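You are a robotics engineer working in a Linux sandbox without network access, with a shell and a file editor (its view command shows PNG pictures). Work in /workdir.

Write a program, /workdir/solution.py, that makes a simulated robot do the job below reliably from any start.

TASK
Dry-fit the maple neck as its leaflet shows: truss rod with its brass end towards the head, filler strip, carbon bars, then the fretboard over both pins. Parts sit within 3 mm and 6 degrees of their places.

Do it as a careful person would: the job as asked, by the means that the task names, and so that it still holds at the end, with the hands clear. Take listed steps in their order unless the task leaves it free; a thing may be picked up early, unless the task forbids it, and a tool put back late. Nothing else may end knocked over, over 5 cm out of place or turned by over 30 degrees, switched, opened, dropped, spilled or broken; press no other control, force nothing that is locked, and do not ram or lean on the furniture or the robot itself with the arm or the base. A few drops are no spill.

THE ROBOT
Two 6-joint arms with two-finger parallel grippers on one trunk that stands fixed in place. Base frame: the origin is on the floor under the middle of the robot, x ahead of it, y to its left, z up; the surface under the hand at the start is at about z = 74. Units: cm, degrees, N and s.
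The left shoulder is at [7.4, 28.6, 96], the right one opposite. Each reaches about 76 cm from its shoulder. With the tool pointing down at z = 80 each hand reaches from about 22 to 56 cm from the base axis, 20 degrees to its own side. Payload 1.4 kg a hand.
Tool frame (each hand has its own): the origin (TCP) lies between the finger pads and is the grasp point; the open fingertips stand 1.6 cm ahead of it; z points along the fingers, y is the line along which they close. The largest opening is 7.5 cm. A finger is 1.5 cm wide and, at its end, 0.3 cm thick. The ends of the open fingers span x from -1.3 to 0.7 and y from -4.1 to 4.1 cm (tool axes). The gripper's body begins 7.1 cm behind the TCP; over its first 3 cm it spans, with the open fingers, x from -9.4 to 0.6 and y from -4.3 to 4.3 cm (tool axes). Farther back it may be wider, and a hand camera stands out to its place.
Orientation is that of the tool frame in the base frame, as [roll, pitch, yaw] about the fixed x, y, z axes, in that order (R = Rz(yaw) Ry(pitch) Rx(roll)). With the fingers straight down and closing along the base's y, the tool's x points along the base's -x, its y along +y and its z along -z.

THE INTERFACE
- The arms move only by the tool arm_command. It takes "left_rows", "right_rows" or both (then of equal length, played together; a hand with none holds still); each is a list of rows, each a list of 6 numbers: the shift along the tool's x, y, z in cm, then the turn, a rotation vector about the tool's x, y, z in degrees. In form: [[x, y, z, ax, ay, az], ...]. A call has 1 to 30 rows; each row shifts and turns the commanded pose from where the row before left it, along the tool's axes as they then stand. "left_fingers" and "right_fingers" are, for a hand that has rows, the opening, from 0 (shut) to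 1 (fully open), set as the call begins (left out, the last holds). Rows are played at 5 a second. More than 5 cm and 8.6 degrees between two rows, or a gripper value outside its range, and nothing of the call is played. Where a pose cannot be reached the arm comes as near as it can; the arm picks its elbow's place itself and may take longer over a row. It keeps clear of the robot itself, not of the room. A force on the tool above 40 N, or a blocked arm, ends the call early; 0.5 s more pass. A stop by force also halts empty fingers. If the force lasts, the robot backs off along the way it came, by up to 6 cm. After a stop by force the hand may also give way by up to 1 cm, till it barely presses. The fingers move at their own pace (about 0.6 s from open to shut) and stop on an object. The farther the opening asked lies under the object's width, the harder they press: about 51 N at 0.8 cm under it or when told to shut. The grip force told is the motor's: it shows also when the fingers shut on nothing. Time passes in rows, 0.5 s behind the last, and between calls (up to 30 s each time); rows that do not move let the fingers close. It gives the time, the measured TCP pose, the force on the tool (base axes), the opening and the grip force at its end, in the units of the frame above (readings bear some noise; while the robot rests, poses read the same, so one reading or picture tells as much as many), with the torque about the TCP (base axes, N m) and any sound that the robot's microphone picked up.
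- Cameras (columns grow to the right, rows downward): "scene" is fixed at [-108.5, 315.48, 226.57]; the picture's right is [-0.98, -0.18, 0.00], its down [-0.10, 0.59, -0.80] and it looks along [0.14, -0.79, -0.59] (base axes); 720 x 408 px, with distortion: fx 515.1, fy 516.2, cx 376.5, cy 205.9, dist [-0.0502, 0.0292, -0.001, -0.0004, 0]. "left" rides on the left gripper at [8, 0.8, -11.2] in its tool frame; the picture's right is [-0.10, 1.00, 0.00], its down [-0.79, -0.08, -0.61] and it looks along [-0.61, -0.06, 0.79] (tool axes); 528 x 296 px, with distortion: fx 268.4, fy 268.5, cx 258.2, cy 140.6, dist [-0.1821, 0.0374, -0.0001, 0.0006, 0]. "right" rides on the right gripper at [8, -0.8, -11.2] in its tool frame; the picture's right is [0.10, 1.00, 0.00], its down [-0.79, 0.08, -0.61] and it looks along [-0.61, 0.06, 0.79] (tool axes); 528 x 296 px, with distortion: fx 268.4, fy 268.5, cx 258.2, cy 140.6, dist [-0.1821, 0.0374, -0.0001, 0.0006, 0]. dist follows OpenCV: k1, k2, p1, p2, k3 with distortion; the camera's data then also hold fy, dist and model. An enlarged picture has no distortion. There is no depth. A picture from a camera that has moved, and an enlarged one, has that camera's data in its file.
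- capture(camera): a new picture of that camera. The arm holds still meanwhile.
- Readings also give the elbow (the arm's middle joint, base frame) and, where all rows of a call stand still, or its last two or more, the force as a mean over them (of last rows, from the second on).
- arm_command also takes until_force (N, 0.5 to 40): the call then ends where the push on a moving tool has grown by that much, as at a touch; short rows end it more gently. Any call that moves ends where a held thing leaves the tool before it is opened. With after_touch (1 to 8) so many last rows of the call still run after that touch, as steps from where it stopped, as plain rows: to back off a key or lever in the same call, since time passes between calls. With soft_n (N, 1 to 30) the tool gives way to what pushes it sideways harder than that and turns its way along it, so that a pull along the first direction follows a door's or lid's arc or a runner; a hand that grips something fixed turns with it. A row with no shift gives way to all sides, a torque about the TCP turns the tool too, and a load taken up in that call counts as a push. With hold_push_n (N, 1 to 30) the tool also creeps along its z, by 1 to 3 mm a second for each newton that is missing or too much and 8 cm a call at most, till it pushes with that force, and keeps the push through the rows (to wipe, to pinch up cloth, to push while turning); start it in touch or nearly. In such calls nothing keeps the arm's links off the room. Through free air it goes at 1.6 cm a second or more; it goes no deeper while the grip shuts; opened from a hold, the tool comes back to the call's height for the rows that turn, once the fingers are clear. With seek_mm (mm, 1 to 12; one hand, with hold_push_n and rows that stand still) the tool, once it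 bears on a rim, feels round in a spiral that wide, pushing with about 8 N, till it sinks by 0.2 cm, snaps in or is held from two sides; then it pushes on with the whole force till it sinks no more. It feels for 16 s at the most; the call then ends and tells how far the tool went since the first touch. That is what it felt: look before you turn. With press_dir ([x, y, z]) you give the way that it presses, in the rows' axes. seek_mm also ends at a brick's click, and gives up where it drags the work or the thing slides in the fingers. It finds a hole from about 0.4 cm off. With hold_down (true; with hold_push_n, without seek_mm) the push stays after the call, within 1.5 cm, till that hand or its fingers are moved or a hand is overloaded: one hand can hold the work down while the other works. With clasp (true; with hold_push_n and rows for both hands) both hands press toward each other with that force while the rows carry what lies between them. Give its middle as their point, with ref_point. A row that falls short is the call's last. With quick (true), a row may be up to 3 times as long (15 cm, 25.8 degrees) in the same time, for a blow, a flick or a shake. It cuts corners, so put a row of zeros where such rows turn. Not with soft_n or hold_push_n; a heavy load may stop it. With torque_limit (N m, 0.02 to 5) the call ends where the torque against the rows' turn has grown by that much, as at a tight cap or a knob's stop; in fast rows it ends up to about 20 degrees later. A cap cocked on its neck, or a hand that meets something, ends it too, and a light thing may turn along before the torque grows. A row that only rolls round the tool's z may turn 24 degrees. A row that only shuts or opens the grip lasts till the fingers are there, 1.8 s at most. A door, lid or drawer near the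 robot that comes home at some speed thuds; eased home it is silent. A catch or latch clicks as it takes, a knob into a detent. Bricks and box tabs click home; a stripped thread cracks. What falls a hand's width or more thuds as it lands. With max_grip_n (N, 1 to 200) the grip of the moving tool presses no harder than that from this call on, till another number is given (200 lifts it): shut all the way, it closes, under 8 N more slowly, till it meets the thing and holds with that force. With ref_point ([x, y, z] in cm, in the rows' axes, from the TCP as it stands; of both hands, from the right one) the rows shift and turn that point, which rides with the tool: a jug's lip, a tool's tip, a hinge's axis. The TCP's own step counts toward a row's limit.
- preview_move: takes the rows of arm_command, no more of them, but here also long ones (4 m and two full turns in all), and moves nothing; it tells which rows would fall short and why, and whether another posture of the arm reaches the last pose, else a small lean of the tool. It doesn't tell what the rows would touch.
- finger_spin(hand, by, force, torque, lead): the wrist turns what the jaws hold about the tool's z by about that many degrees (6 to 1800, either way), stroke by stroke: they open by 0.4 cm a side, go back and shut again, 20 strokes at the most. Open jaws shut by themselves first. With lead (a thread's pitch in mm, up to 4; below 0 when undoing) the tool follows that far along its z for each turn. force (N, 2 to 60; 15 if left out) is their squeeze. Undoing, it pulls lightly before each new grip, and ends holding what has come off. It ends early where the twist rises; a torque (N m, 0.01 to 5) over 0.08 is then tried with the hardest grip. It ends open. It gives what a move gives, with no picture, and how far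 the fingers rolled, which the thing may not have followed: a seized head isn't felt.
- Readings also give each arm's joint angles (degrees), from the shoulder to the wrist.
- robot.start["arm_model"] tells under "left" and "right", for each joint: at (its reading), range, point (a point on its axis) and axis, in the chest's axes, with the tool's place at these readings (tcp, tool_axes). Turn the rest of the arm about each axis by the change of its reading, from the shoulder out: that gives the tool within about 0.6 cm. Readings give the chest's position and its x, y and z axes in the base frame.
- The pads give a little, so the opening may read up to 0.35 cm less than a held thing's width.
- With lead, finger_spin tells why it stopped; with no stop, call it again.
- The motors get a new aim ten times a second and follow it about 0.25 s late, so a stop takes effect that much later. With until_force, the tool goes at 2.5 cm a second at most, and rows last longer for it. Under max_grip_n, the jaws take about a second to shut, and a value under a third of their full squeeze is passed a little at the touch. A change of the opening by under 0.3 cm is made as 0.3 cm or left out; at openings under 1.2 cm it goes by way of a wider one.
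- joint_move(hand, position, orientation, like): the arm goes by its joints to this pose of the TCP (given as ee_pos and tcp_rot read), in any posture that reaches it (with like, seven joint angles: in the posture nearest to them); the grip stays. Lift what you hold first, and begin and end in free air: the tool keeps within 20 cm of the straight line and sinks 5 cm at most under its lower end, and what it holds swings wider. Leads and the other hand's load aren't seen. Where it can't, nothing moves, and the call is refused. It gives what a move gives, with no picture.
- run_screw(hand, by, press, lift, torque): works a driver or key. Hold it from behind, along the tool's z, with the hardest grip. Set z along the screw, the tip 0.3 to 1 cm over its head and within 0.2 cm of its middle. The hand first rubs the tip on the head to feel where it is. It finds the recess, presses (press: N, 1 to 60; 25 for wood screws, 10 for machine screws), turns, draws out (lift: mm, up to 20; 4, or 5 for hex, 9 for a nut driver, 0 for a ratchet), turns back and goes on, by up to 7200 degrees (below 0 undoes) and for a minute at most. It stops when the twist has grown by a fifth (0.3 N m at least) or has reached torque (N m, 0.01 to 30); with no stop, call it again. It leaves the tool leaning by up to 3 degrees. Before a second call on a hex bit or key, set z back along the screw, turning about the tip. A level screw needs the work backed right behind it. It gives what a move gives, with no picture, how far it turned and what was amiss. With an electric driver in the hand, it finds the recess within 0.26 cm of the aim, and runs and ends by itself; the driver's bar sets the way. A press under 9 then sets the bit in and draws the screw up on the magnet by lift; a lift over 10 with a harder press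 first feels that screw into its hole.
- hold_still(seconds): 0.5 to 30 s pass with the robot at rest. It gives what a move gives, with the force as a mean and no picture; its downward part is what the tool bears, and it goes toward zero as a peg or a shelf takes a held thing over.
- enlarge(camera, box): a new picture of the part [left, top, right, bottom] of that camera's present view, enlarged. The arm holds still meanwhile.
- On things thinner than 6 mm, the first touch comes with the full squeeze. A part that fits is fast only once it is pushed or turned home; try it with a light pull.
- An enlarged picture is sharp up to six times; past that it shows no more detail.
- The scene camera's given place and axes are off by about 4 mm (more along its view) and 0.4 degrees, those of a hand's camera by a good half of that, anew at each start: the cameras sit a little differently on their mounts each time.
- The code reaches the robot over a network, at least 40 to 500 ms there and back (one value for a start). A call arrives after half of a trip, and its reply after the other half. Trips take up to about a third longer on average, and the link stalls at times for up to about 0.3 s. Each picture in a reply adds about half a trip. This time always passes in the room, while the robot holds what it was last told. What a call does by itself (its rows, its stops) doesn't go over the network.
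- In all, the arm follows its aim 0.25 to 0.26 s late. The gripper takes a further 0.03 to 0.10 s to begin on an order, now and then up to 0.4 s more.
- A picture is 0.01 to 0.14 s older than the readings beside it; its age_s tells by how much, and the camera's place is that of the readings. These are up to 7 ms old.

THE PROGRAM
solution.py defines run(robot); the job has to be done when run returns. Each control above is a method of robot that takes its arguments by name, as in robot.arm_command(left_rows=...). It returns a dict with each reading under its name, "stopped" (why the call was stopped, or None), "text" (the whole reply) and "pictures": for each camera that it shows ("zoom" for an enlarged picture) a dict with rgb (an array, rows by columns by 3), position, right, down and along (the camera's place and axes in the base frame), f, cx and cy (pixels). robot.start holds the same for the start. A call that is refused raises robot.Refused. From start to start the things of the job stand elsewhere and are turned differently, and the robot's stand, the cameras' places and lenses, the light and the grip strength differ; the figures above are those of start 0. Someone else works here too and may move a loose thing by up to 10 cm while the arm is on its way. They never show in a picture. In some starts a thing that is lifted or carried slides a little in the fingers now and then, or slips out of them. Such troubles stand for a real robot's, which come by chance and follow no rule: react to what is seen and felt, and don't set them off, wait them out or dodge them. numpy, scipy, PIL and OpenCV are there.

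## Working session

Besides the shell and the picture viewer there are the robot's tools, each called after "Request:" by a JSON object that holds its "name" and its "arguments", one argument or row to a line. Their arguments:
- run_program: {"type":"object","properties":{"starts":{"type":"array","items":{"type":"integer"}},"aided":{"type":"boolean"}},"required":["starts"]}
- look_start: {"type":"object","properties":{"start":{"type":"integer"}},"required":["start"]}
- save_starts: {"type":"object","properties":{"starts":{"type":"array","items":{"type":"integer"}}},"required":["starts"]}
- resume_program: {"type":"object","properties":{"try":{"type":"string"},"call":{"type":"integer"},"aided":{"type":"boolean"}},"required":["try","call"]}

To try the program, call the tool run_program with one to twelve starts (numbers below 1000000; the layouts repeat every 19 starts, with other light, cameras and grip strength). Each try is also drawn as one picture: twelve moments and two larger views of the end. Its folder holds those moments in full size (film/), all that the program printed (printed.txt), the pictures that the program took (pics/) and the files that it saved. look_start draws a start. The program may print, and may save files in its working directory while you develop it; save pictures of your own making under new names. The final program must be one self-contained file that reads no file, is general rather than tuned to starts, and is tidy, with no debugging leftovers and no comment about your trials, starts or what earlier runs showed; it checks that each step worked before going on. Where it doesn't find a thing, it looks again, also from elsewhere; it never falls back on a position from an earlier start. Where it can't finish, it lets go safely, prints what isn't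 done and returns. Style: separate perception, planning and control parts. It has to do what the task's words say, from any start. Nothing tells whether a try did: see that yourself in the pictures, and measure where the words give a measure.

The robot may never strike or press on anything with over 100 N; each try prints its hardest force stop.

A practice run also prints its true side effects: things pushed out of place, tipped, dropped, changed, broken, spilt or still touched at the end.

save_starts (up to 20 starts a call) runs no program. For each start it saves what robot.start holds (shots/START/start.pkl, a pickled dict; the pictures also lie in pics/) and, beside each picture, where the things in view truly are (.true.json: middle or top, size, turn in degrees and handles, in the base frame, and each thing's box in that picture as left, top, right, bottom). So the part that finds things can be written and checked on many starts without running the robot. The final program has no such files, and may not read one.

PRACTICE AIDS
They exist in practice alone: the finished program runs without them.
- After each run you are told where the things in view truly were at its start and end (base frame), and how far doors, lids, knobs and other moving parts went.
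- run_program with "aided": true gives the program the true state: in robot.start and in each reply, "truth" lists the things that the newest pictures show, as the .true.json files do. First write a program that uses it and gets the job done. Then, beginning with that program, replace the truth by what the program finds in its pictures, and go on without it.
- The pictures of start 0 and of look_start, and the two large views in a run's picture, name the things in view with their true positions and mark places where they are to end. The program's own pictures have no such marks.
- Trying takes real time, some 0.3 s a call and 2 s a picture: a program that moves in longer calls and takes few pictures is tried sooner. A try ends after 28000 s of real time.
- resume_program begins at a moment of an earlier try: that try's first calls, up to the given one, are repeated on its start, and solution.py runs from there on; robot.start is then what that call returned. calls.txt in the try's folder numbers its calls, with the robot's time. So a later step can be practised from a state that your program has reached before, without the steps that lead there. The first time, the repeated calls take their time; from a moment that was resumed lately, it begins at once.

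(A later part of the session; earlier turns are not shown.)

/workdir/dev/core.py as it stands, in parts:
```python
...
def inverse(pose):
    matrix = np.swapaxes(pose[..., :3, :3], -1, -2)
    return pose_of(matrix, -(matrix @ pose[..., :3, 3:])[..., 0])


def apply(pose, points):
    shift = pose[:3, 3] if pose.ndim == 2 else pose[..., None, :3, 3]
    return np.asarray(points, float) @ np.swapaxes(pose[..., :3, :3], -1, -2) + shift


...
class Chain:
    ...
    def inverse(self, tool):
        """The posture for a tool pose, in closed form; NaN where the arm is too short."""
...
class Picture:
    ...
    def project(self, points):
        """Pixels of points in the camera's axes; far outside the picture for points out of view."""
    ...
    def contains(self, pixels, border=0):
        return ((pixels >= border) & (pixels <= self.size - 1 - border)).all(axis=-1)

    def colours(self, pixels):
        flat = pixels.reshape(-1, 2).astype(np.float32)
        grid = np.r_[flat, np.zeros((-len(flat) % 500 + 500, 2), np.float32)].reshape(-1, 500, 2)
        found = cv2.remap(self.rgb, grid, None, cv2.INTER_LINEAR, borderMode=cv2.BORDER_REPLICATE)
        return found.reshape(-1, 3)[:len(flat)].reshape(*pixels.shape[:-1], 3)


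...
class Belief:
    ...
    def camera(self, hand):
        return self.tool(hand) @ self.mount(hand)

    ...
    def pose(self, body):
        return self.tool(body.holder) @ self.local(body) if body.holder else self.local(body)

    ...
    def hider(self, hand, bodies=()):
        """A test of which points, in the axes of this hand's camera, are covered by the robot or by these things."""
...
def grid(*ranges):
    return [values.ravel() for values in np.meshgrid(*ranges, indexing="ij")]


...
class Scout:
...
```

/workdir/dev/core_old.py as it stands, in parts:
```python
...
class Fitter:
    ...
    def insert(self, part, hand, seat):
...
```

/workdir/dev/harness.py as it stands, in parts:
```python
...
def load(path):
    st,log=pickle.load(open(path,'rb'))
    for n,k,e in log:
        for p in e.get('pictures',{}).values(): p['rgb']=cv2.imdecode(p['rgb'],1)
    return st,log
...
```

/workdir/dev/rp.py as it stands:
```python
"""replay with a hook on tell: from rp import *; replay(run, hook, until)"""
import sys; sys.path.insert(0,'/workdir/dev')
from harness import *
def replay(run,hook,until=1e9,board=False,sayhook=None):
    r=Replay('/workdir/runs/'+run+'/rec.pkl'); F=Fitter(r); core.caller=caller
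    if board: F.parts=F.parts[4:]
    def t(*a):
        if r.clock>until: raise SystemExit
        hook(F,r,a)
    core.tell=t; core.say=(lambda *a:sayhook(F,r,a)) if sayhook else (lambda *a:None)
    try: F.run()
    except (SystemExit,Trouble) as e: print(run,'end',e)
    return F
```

View /workdir/v/s.png

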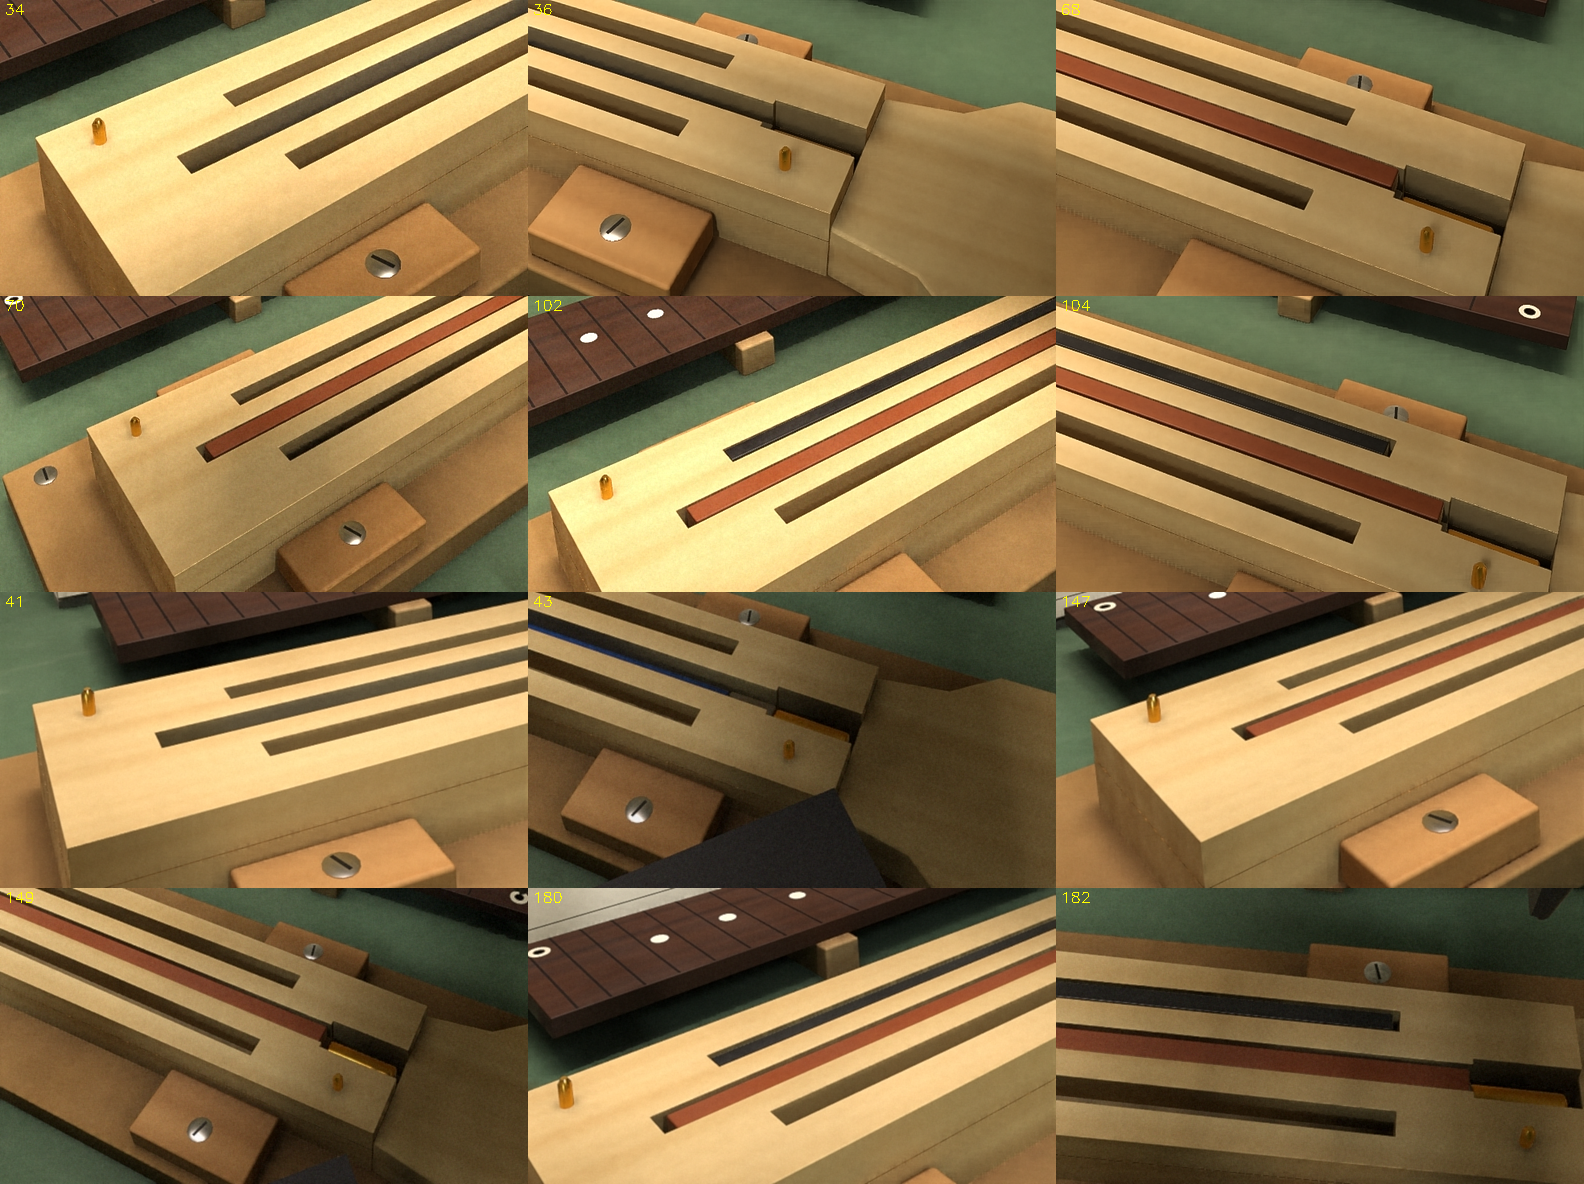

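```bash
mkdir -p /tmp/c023 && cp /tmp/core023.py /tmp/c023/core.py && cd /workdir/dev && cat > /tmp/col.py <<'E'
import sys; sys.path.insert(0,'/tmp/c023'); import core
from rp import *
out=[]
of=Scout.lies_flush
def lf(s,hand,strip):
    B=s.belief; pic=B.arms[hand].picture
    for y0 in (0,1.38,-1.38):
        x,y=grid(np.linspace(-17,17,69),y0+np.array([-0.69,0,0.69]))
        P=apply(inverse(B.camera(hand))@B.pose(s.neck),np.c_[x,y,0*x]); px=pic.project(P)
        seen=(pic.contains(px,2)&~B.hider(hand)(P)).reshape(-1,3).all(axis=1)
        c=pic.colours(px).reshape(-1,3,3)[seen]
        k=[b.kind for b in B.bodies if b.fitted and b.seat[1]==y0]
        out.append((k[-1] if k else 'empty',y0,c))
    return of(s,hand,strip)
Scout.lies_flush=lf
for r in sys.argv[2:]: replay('023_start'+r,lambda *a:None)
pickle.dump(out,open(sys.argv[1],'wb'))
E
export PYTHONPATH=.:$PYTHONPATH; (OMP_NUM_THREADS=1 timeout 560 python3 /tmp/col.py /tmp/colA.pkl 31 33 35 38 40 &  OMP_NUM_THREADS=1 timeout 560 python3 /tmp/col.py /tmp/colB.pkl 32 34 36 39 41; wait); cat > /tmp/col2.py <<'E'
import pickle,numpy as np,collections
np.set_printoptions(suppress=True,precision=2,linewidth=170)
D=collections.defaultdict(list)
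for k,y,c in pickle.load(open('/tmp/colA.pkl','rb'))+pickle.load(open('/tmp/colB.pkl','rb')):
    if len(c)<4: D[k+'-'].append([0,0,0,0]); continue
    for off in (3,):
        l=np.log(c+off); d=np.median(l[:,1]-l[:,[0,2]].mean(1),axis=0); D[k].append([d[2]-d[0],d[0]-d[1],d[1],len(c)])
for k,v in D.items(): print(k,len(v)); print(np.percentile(v,[0,5,50,95,100],axis=0).T)
E
python3 /tmp/col2.py
```

```text
rod 20
[[ 0.03  0.06  0.2   0.37  0.45]
 [-0.11 -0.11 -0.07  0.03  0.06]
 [-1.55 -1.54 -1.24 -0.98 -0.91]
 [ 8.    8.   10.5  14.   14.  ]]
empty 100
[[-0.52 -0.5  -0.27 -0.1  -0.04]
 [-0.01  0.03  0.09  0.18  0.22]
 [-1.46 -1.33 -1.07 -0.86 -0.71]
 [ 5.    5.95 12.   15.   18.  ]]
filler 60
[[-0.73 -0.67 -0.53 -0.45 -0.41]
 [ 0.4   0.42  0.44  0.51  0.58]
 [-0.98 -0.91 -0.86 -0.82 -0.8 ]
 [11.   12.95 16.   20.   21.  ]]
bar 60
[[ 0.22  0.26  0.43  0.47  0.48]
 [-0.16 -0.16 -0.12 -0.01  0.03]
 [-1.55 -1.53 -1.43 -1.34 -1.31]
 [11.   11.95 18.   20.05 21.  ]]
```

```bash
cd /workdir/dev; ls; wc -l c*.py; cat c1*.py c2*.py
```

```text
__pycache__
ba0.pkl
ba0.py
ba1.pkl
ba1.py
board0.pkl
build.py
c1_geom.py
c2_models.py
c3_vision.py
c4_belief.py
c5_find.py
c6_plan.py
c7_control.py
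c8_survey.py
c9_job.py
cc.py
collect.py
core.py
core_old.py
dbg.py
ed.py
err0.py
ev.py
final.py
fit0.py
gp.py
harness.py
init.pkl
jc.py
kin.py
lay.py
lib.py
ml.py
neckpics.pkl
o1.py
o2.py
o3.py
o4.py
o5.py
o6.py
o7.py
old_job.txt
raw.py
rp.py
sh.py
sol_board.py
sol_drop.py
sol_stub.py
t1.py
t2.py
t3.py
t4.py
t5.py
t6.py
t7.py
tr.py
tx.py
vis.py
   195 c1_geom.py
   157 c2_models.py
   172 c3_vision.py
   255 c4_belief.py
   133 c5_find.py
   249 c6_plan.py
   159 c7_control.py
   181 c8_survey.py
   451 c9_job.py
    16 cc.py
    19 collect.py
  1952 core.py
  1272 core_old.py
  5211 total
import contextlib
import itertools

import cv2
import numpy as np
from scipy.spatial import ConvexHull
from scipy.spatial.transform import Rotation

rad = np.radians
HANDS = ("left", "right")
X_AXIS, Y_AXIS, Z_AXIS = np.eye(3)


# ======================================================================================
# Geometry (cm and radians; poses are 4 x 4 matrices, twists are (shift, turn))
# ======================================================================================

CROSS = np.array([np.cross(np.eye(3), axis) for axis in np.eye(3)]).reshape(3, 9)


def skew(v):
    return (v @ CROSS).reshape(3, 3)


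def rotation(vector):
    vector = np.asarray(vector, float)
    angle = np.linalg.norm(vector, axis=-1)[..., None, None]
    k = (vector @ CROSS).reshape(*vector.shape[:-1], 3, 3) / (angle + 1e-30)
    return np.eye(3) + np.sin(angle) * k + (1 - np.cos(angle)) * k @ k


def turn_of(matrix):
    return Rotation.from_matrix(matrix[..., :3, :3]).as_rotvec()


def pose_of(matrix, shift):
    pose = np.zeros((*np.broadcast_shapes(np.shape(matrix)[:-2], np.shape(shift)[:-1]), 4, 4))
    pose[..., :3, :3], pose[..., :3, 3], pose[..., 3, 3] = matrix, shift, 1
    return pose


def frame(shift=(0, 0, 0), turn=(0, 0, 0)):
    return pose_of(turn if np.ndim(turn) == 2 else rotation(turn), shift)


def inverse(pose):
    matrix = np.swapaxes(pose[..., :3, :3], -1, -2)
    return pose_of(matrix, -(matrix @ pose[..., :3, 3:])[..., 0])


def apply(pose, points):
    shift = pose[:3, 3] if pose.ndim == 2 else pose[..., None, :3, 3]
    return np.asarray(points, float) @ np.swapaxes(pose[..., :3, :3], -1, -2) + shift


def turned_about(point, matrix):
    return pose_of(matrix, point - matrix @ point)


def adjoint(pose):
    """Maps a twist in the pose's own axes to a twist about the base's origin."""
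    r = pose[:3, :3]
    return np.block([[r, skew(pose[:3, 3]) @ r], [np.zeros((3, 3)), r]])


def unit(v):
    return v / (np.linalg.norm(v, axis=-1, keepdims=True) + 1e-12)


def heading(pose):
    return np.arctan2(pose[1, 0], pose[0, 0])


class Hull:
    """A convex solid."""

    def __init__(self, corners):
        self.corners = np.asarray(corners, float)
        planes = ConvexHull(self.corners).equations
        self.planes = planes[np.unique(planes.round(5), axis=0, return_index=True)[1]]

    def blocks(self, eye, points, margin):
        """Which lines of sight from eye to the points pass within margin of the solid."""
        start = self.planes[:, :3] @ eye + self.planes[:, 3] - margin
        rate = (points - eye) @ self.planes[:, :3].T
        at = -start / np.where(np.abs(rate) < 1e-9, 1e-9, rate)
        enter = np.where(rate < 0, at, 0).max(axis=1)
        leave = np.where(rate >= 0, at, 1).min(axis=1)
        return np.maximum(enter, 0) < np.minimum(leave, 1)

    def distance(self, points):
        """A lower bound of the points' distance; negative inside."""
        return (points @ self.planes[:, :3].T + self.planes[:, 3]).max(axis=-1)


def box(xs, ys, zs):
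    return Hull([(x, y, z) for x in xs for y in ys for z in zs])


class Chain:
    """Forward and inverse kinematics of one arm. Postures and poses may come in arrays of any shape."""

    MOVING = [0, 1, 3, 4, 5, 6]
    LEVEL = rad([0, 0, 90, 0, 90, 0])  # the upper arm stands upright, and the forearm and the tool point ahead
    MASSES = np.array([0, 1.47, 0.98, 0.46, 0.4, 0.8])
    HAND_BALLS = np.array([(-4.5, 0, -14, 4.5), (-4.5, -3.5, -8.5, 5), (-4.5, 3.5, -8.5, 5), (3, 0, -12.5, 3),
                           (8, 0, -12, 3.2), (-1.2, -3.3, -2.5, 2.8), (-1.2, 3.3, -2.5, 2.8), (0, -3, 0.5, 1.5),
                           (0, 3, 0.5, 1.5)])

    def __init__(self, start, hand):
        model = start["arm_model"][hand]
        chest = frame(start["chest position"], Rotation.from_matrix(np.transpose(start["chest axes"])).as_matrix())
        self.low, self.high = (rad(model["range"])[self.MOVING] + rad([3, -3])).T
        self.low[2] = max(self.low[2], rad(24))  # the elbow stays on one side of its straight position
        self.home = rad(model["at"])[self.MOVING]
        self.points = apply(chest, model["point"])[self.MOVING]
        self.axes = unit(np.array(model["axis"])[self.MOVING]) @ chest[:3, :3].T
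        self.tool = chest @ frame(model["tcp"], Rotation.from_matrix(np.transpose(model["tool_axes"])).as_matrix())
        self.tool, self.points, self.axes = self.links(self.LEVEL)
        self.home = self.LEVEL

    def links(self, q):
        """The tool's pose, and a point and the direction of each joint's axis."""
        turns = rotation((q - self.home)[..., None] * self.axes)
        pose, points, axes = np.broadcast_to(np.eye(4), (*q.shape[:-1], 4, 4)), [], []
        for joint, (point, axis) in enumerate(zip(self.points, self.axes)):
            points.append(pose[..., :3, :3] @ point + pose[..., :3, 3])
            axes.append(pose[..., :3, :3] @ axis)
            pose = pose @ turned_about(point, turns[..., joint, :, :])
        return pose @ self.tool, np.stack(points, axis=-2), np.stack(axes, axis=-2)

    def forward(self, q):
        return self.links(q)[0]

    def twists(self, q):
        """The tool's twist, about the base's origin, for each joint."""
        _, points, axes = self.links(q)
        return np.c_[np.cross(points, axes), axes].T

    def inverse(self, tool):
        """The posture for a tool pose, in closed form; NaN where the arm is too short."""
        p, axes = self.points, self.axes
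        wrist = p[5] + (p[4] - p[5]) @ axes[5] * axes[5]
        upper, fore, last = (complex(*(b - a)[::2]) for a, b in ((p[1], p[2]), (p[2], p[3]), (p[3], wrist)))
        goal = tool[..., :3, :3] @ apply(inverse(self.tool), wrist) + tool[..., :3, 3] - p[0]
        yaw = np.arctan2(goal[..., 1], goal[..., 0])
        turn = rotation(-yaw[..., None] * Z_AXIS) @ tool[..., :3, :3]
        pitch, swing = np.arctan2(turn[..., 2, 2], turn[..., 0, 2]), np.arcsin(np.clip(turn[..., 1, 2], -1, 1))
        reach = (np.hypot(goal[..., 0], goal[..., 1]) + 1j * goal[..., 2] - complex(*(p[1] - p[0])[::2])
                 - last * np.exp(1j * pitch))
        cosine = (abs(reach) ** 2 - abs(upper) ** 2 - abs(fore) ** 2) / (2 * abs(upper * fore))
        bend = np.arccos(np.where(np.abs(cosine) <= 1, cosine, np.nan))
        elbow = bend + np.angle(fore / upper)
        shoulder = np.angle((upper + fore * np.exp(-1j * elbow)) * np.conj(reach))
        roll = np.arctan2(turn[..., 1, 0], turn[..., 1, 1])
        signs = np.sign([axes[0, 2], 1, 1, 1, axes[4, 2], axes[5, 0]])
        angles = np.stack([yaw, shoulder, elbow, -pitch - shoulder - elbow, swing, roll], axis=-1)
        return self.LEVEL + signs * ((angles + np.pi) % (2 * np.pi) - np.pi)

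    def room(self, q):
        """How far each joint is from its nearer limit; negative beyond it."""
        return np.nan_to_num(np.minimum(q - self.low, self.high - q), nan=-1)

    def weight_torques(self, q):
        tool, p, axes = self.links(q)
        centres = np.concatenate([(p[..., :-1, :] + p[..., 1:, :]) / 2, (2 * p[..., 5:, :] + tool[..., None, :3, 3]) / 3], -2)
        carried = np.triu(np.tile(self.MASSES, (6, 1)))
        levers = carried @ centres - carried.sum(axis=1)[:, None] * p
        return (axes * np.cross(levers, -0.0981 * Z_AXIS)).sum(axis=-1)

    def balls(self, q):
        """Spheres (x, y, z, radius) that enclose the arm (the first twelve), its gripper and its camera."""
        tool, p, _ = self.links(q)
        along = np.r_[np.linspace(1, 3, 11), 4]
        links = np.maximum(1 - np.abs(along[:, None] - np.arange(6)), 0) @ p
        centres = np.concatenate([links, apply(tool, self.HAND_BALLS[:, :3])], axis=-2)
        radii = np.broadcast_to(np.r_[[4.5] * 12, self.HAND_BALLS[:, 3]], centres.shape[:-1])
        return np.concatenate([centres, radii[..., None]], axis=-1)


def clearance(balls, others):
    """The least gap between each set of spheres and the other spheres."""
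    others = others.reshape(-1, 4)
    squares = (balls[..., None, :3] ** 2).sum(axis=-1) + (others[:, :3] ** 2).sum(axis=1) - 2 * balls[..., :3] @ others[:, :3].T
    return (np.sqrt(np.abs(squares)) - balls[..., 3:] - others[:, 3]).min(axis=(-2, -1))


def pointing_down(facing, lean=0.0, roll=0.0):
    """A tool orientation: the camera faces this heading, the fingers lean toward it and roll round it."""
    turns = [rotation(np.multiply.outer(*pair)) for pair in ((facing, Z_AXIS), (roll, X_AXIS), (lean, -Y_AXIS))]
    return turns[0] @ turns[1] @ turns[2] @ np.diag([-1.0, 1, -1])


def raised(pose, height):
    return frame(height * Z_AXIS) @ pose


# ======================================================================================
# Models of the things. The neck, the board and each strip have their own frame:
# x toward the head, z up, the origin on the top face.
# ======================================================================================

TABLE_Z = 74.0
REST_HEIGHT = 1.2       # the rests hold the parts this far over the table
NECK_HEIGHT = 3.4       # the neck's top face over the table
NECK_LENGTH = 46.0
SIDE_CHANNEL_Y = 1.38
PINS = np.array([(-21.8, 1.9, 0.0), (21.5, -1.5, 0.0)])  # at the heel and at the head
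PIN_HEIGHT = 0.62
SLEEVE_X, NUT_X = -1.1, 20.55  # the middles of the truss rod's blue sleeve and of its brass end
DOTS = [(14.57, 0), (8.63, 0), (3.34, 0), (-1.37, 0), (-7.5, 1.1), (-7.5, -1.1), (-12.64, 0), (-15.6, 0), (-18.24, 0)]
JIG_HALF_WIDTH = 5.0    # the jig's plate and clamps reach this far from the neck's middle
SUPPORT_X = 13.0        # the board's rest bears it this far from its middle
TIP_Z = 1.6             # the fingertips ahead of the TCP
TIP_X = (-0.5, 0.6)     # the span of their flat end
FULL_GAP = 7.5

# How the colour (red, green, blue) changes across an edge, toward its left.
ANY_STEP, BRIGHTER, BLUER, YELLOWER = np.array([(0, 0, 0), (0.4, 0.5, 0.1), (-0.7, 0, 0.7), (0.6, 0, -0.6)])


class Shape:
    """The edges of a rigid thing that show in pictures, and the solids that hide what lies behind."""

    def __init__(self, tolerance, solids=(), finest=np.inf):
        self.tolerance = tolerance  # how far the real edges may lie from these
        self.finest = finest        # edges this close to each other have to show apart
        self.solids = list(solids)
        self.screens = []           # the solids that may hide some of the thing's own edges
        self.points, self.along, self.inward, self.step = np.zeros((4, 0, 3))
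        self.faces = np.zeros((0, 2, 3))
        self.edge, self.long = np.zeros(0, int), np.zeros(0, bool)

    def add(self, points, along, faces, step, long):
        count = len(points)
        along = np.broadcast_to(along, (count, 3))
        self.points = np.r_[self.points, points]
        self.along = np.r_[self.along, along]
        self.inward = np.r_[self.inward, np.cross(faces[0], along)]
        self.faces = np.r_[self.faces, np.broadcast_to(faces, (count, 2, 3))]
        self.edge = np.r_[self.edge, np.full(count, self.edge.max(initial=-1) + 1)]
        self.step = np.r_[self.step, np.tile(step, (count, 1))]
        self.long = np.r_[self.long, np.full(count, long)]

    def line(self, a, b, faces=(Z_AXIS, Z_AXIS), step=ANY_STEP):
        """An edge between two faces, of which the first lies on its left."""
        a, b = np.array(a, float), np.array(b, float)
        length = np.linalg.norm(b - a)
        gap = min(0.25 * length, 0.25)
        steps = np.linspace(gap, length - gap, max(3, int(length / 0.12)))
        self.add(a + np.outer(steps / length, b - a), (b - a) / length, faces, step, length > 8)

    def border(self, corners, z=0.0, step=ANY_STEP):
        """Edges from corner to corner of a level face, which lies on the left of the way."""
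        for a, b in zip(corners, corners[1:]):
            self.line((*a, z), (*b, z), step=step)

    def ring(self, centre, radius, step):
        """A level circle; step is the change of colour toward its inside."""
        angles = np.linspace(0, 2 * np.pi, 12, endpoint=False)
        outward = np.c_[np.cos(angles), np.sin(angles), 0 * angles]
        self.add(centre + radius * outward, np.cross(Z_AXIS, outward), (Z_AXIS, Z_AXIS), step, False)

    def slab(self, corners, height):
        """All edges of a flat solid whose top face has these corners, counterclockwise."""
        top = np.array([(*corner, 0.0) for corner in corners])
        down = -height * Z_AXIS
        sides = np.cross(unit(np.roll(top, -1, axis=0) - top), Z_AXIS)
        for a, b, side, side_before in zip(top, np.roll(top, -1, axis=0), sides, np.roll(sides, 1, axis=0)):
            self.line(a, b, (Z_AXIS, side))
            self.line(a + down, b + down, (side, -Z_AXIS))
            self.line(a, a + down, (side, side_before))
        self.solids.append(Hull(np.r_[top, top + down]))


def rectangle(x0, x1, half_width, y=0.0):
    return [(x0, y - half_width), (x1, y - half_width), (x1, y + half_width), (x0, y + half_width)]


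def neck_shape():
    """The neck on its jig, which still shows when the board covers the neck."""
    outline = [(23, 2.35), (-23, 3.0), (-23, -3.0), (23, -2.35)]
    shape = Shape(0.008, [Hull([(x, y, z) for x, y in outline for z in (-0.06, -NECK_HEIGHT)])], 0.62)
    slot = [(23, -0.52), (20.4, -0.52), (20.4, -0.36), (-20.6, -0.36), (-20.6, 0.36), (20.4, 0.36), (20.4, 0.52),
            (23, 0.52)]
    for rim in (outline + slot, *(rectangle(-18.6, 18.6, 0.31, side * SIDE_CHANNEL_Y)[::-1] for side in (-1, 1))):
        shape.border(rim + rim[:1], step=BRIGHTER)
    shape.border(np.roll(rectangle(-25.49, 23, JIG_HALF_WIDTH), 2, axis=0).tolist(), -2.23)
    for side in (-1, 1):
        shape.ring((-24.31, 4.1 * side, -2.17), 0.37, BLUER)
        for x in (-18, 18):  # a clamp and its screw
            shape.border([(x + side * dx, side * y) for dx, y in ((1.98, 3.1), (1.98, 4.69), (-1.98, 4.69), (-1.98, 3.1))], -1.34)
            shape.ring((x, 3.8 * side, -1.27), 0.37, BLUER)
            shape.solids.append(box((x - 2, x + 2), (2.4 * side, 4.7 * side), (-2.2, -1.4)))
    shape.solids.append(box((-25.4, 42), (-4.95, 4.95), (-NECK_HEIGHT, -2.3)))
    shape.screens = shape.solids
    return shape


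def strip_shape(length, width, height):
    shape = Shape(0.025)
    shape.slab(rectangle(-length / 2, length / 2, width / 2), height)
    return shape


def rod_shape():
    shape = Shape(0.03, [box((19.45, 21.65), (-0.4, 0.4), (-0.9, -0.05))])
    shape.slab(rectangle(-21.65, 19.42, 0.31), 0.95)
    sleeve = np.abs(shape.points[:, 0] - SLEEVE_X) < 19.05  # its edges are rounded
    shape.points[sleeve] -= 0.03 * np.sign(shape.points[sleeve] + 0.5 * Z_AXIS) * (0, 1, 1)
    for x, step in ((-20.15, BLUER), (17.95, -BLUER), (19.47, YELLOWER)):  # steel, blue sleeve, steel, brass
        shape.line((x, 0.31, 0), (x, -0.31, 0), step=step)
        shape.line((x, -0.31, 0), (x, -0.31, -0.95), (-Y_AXIS, -Y_AXIS), step)
        shape.line((x, 0.31, -0.95), (x, 0.31, 0), (Y_AXIS, Y_AXIS), step)
    return shape


def board_shape():
    shape = Shape(0.015)
    shape.slab([(23, 2.3), (-23, 2.95), (-23, -2.95), (23, -2.3)], 0.6)
    for dot in DOTS:
        shape.ring((*dot, 0), 0.305, BRIGHTER)
    for hole in PINS:
        shape.ring(hole, 0.38, BRIGHTER)
        shape.ring(hole, 0.205, -BRIGHTER)
    return shape


def fingertip_shape():
    """The outline of the fully open fingers' ends, as the hand's own camera sees it."""
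    shape = Shape(0.008)
    for side in (-1, 1):
        for a, b in (((-0.45, 0, 1.6), (0.5, 0, 1.6)), ((-0.65, 0, 1.48), (-1.95, 0, -0.08)),
                     ((0.6, 0.29, 1.5), (0.6, 0.6, -0.2)), ((0.6, 0.02, 1.6), (0.6, 0.2, 1.6))):
            a, b = ((x, side * (y + 3.785), z) for x, y, z in (a, b))
            shape.line(a, b, (-Z_AXIS, X_AXIS))
    return shape


def finger_solids(side):
    """One finger in the tool's axes, as it stands with the gripper shut."""
    sections = [(TIP_Z, TIP_X[0], 0.28), (-0.5, -2.3, 0.75), (-3.7, -5.2, 2.1), (-5.0, -9.3, 2.5), (-6.8, -9.3, 2.5)]
    return [Hull([(x, side * y, z) for z, back, thick in pair for x in (back, 0.6) for y in (0, thick)])
            for pair in zip(sections, sections[1:])]


FINGERS = {side: finger_solids(side) for side in (-1, 1)}
BEAM_FRONT = 15.7  # the trunk's beam carries the arms, and reaches this far over the table
BEAM = box((-15, BEAM_FRONT), (-41.5, 41.5), (79.5, 86.6))
TRUNK = [box((-15, 16.5), (-42, 42), (74, 88)), box((0, 12), (-35, 35), (74, 99)), box((-5, 5), (-5, 5), (74, 140))]
GRIPPER_BODY = box((-9.6, 0.8), (-4.6, 4.6), (-13.0, -6.7))
HAND_CAMERA = box((7.2, 10.4), (-2.1, 2.1), (-13.6, -10.4))
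```

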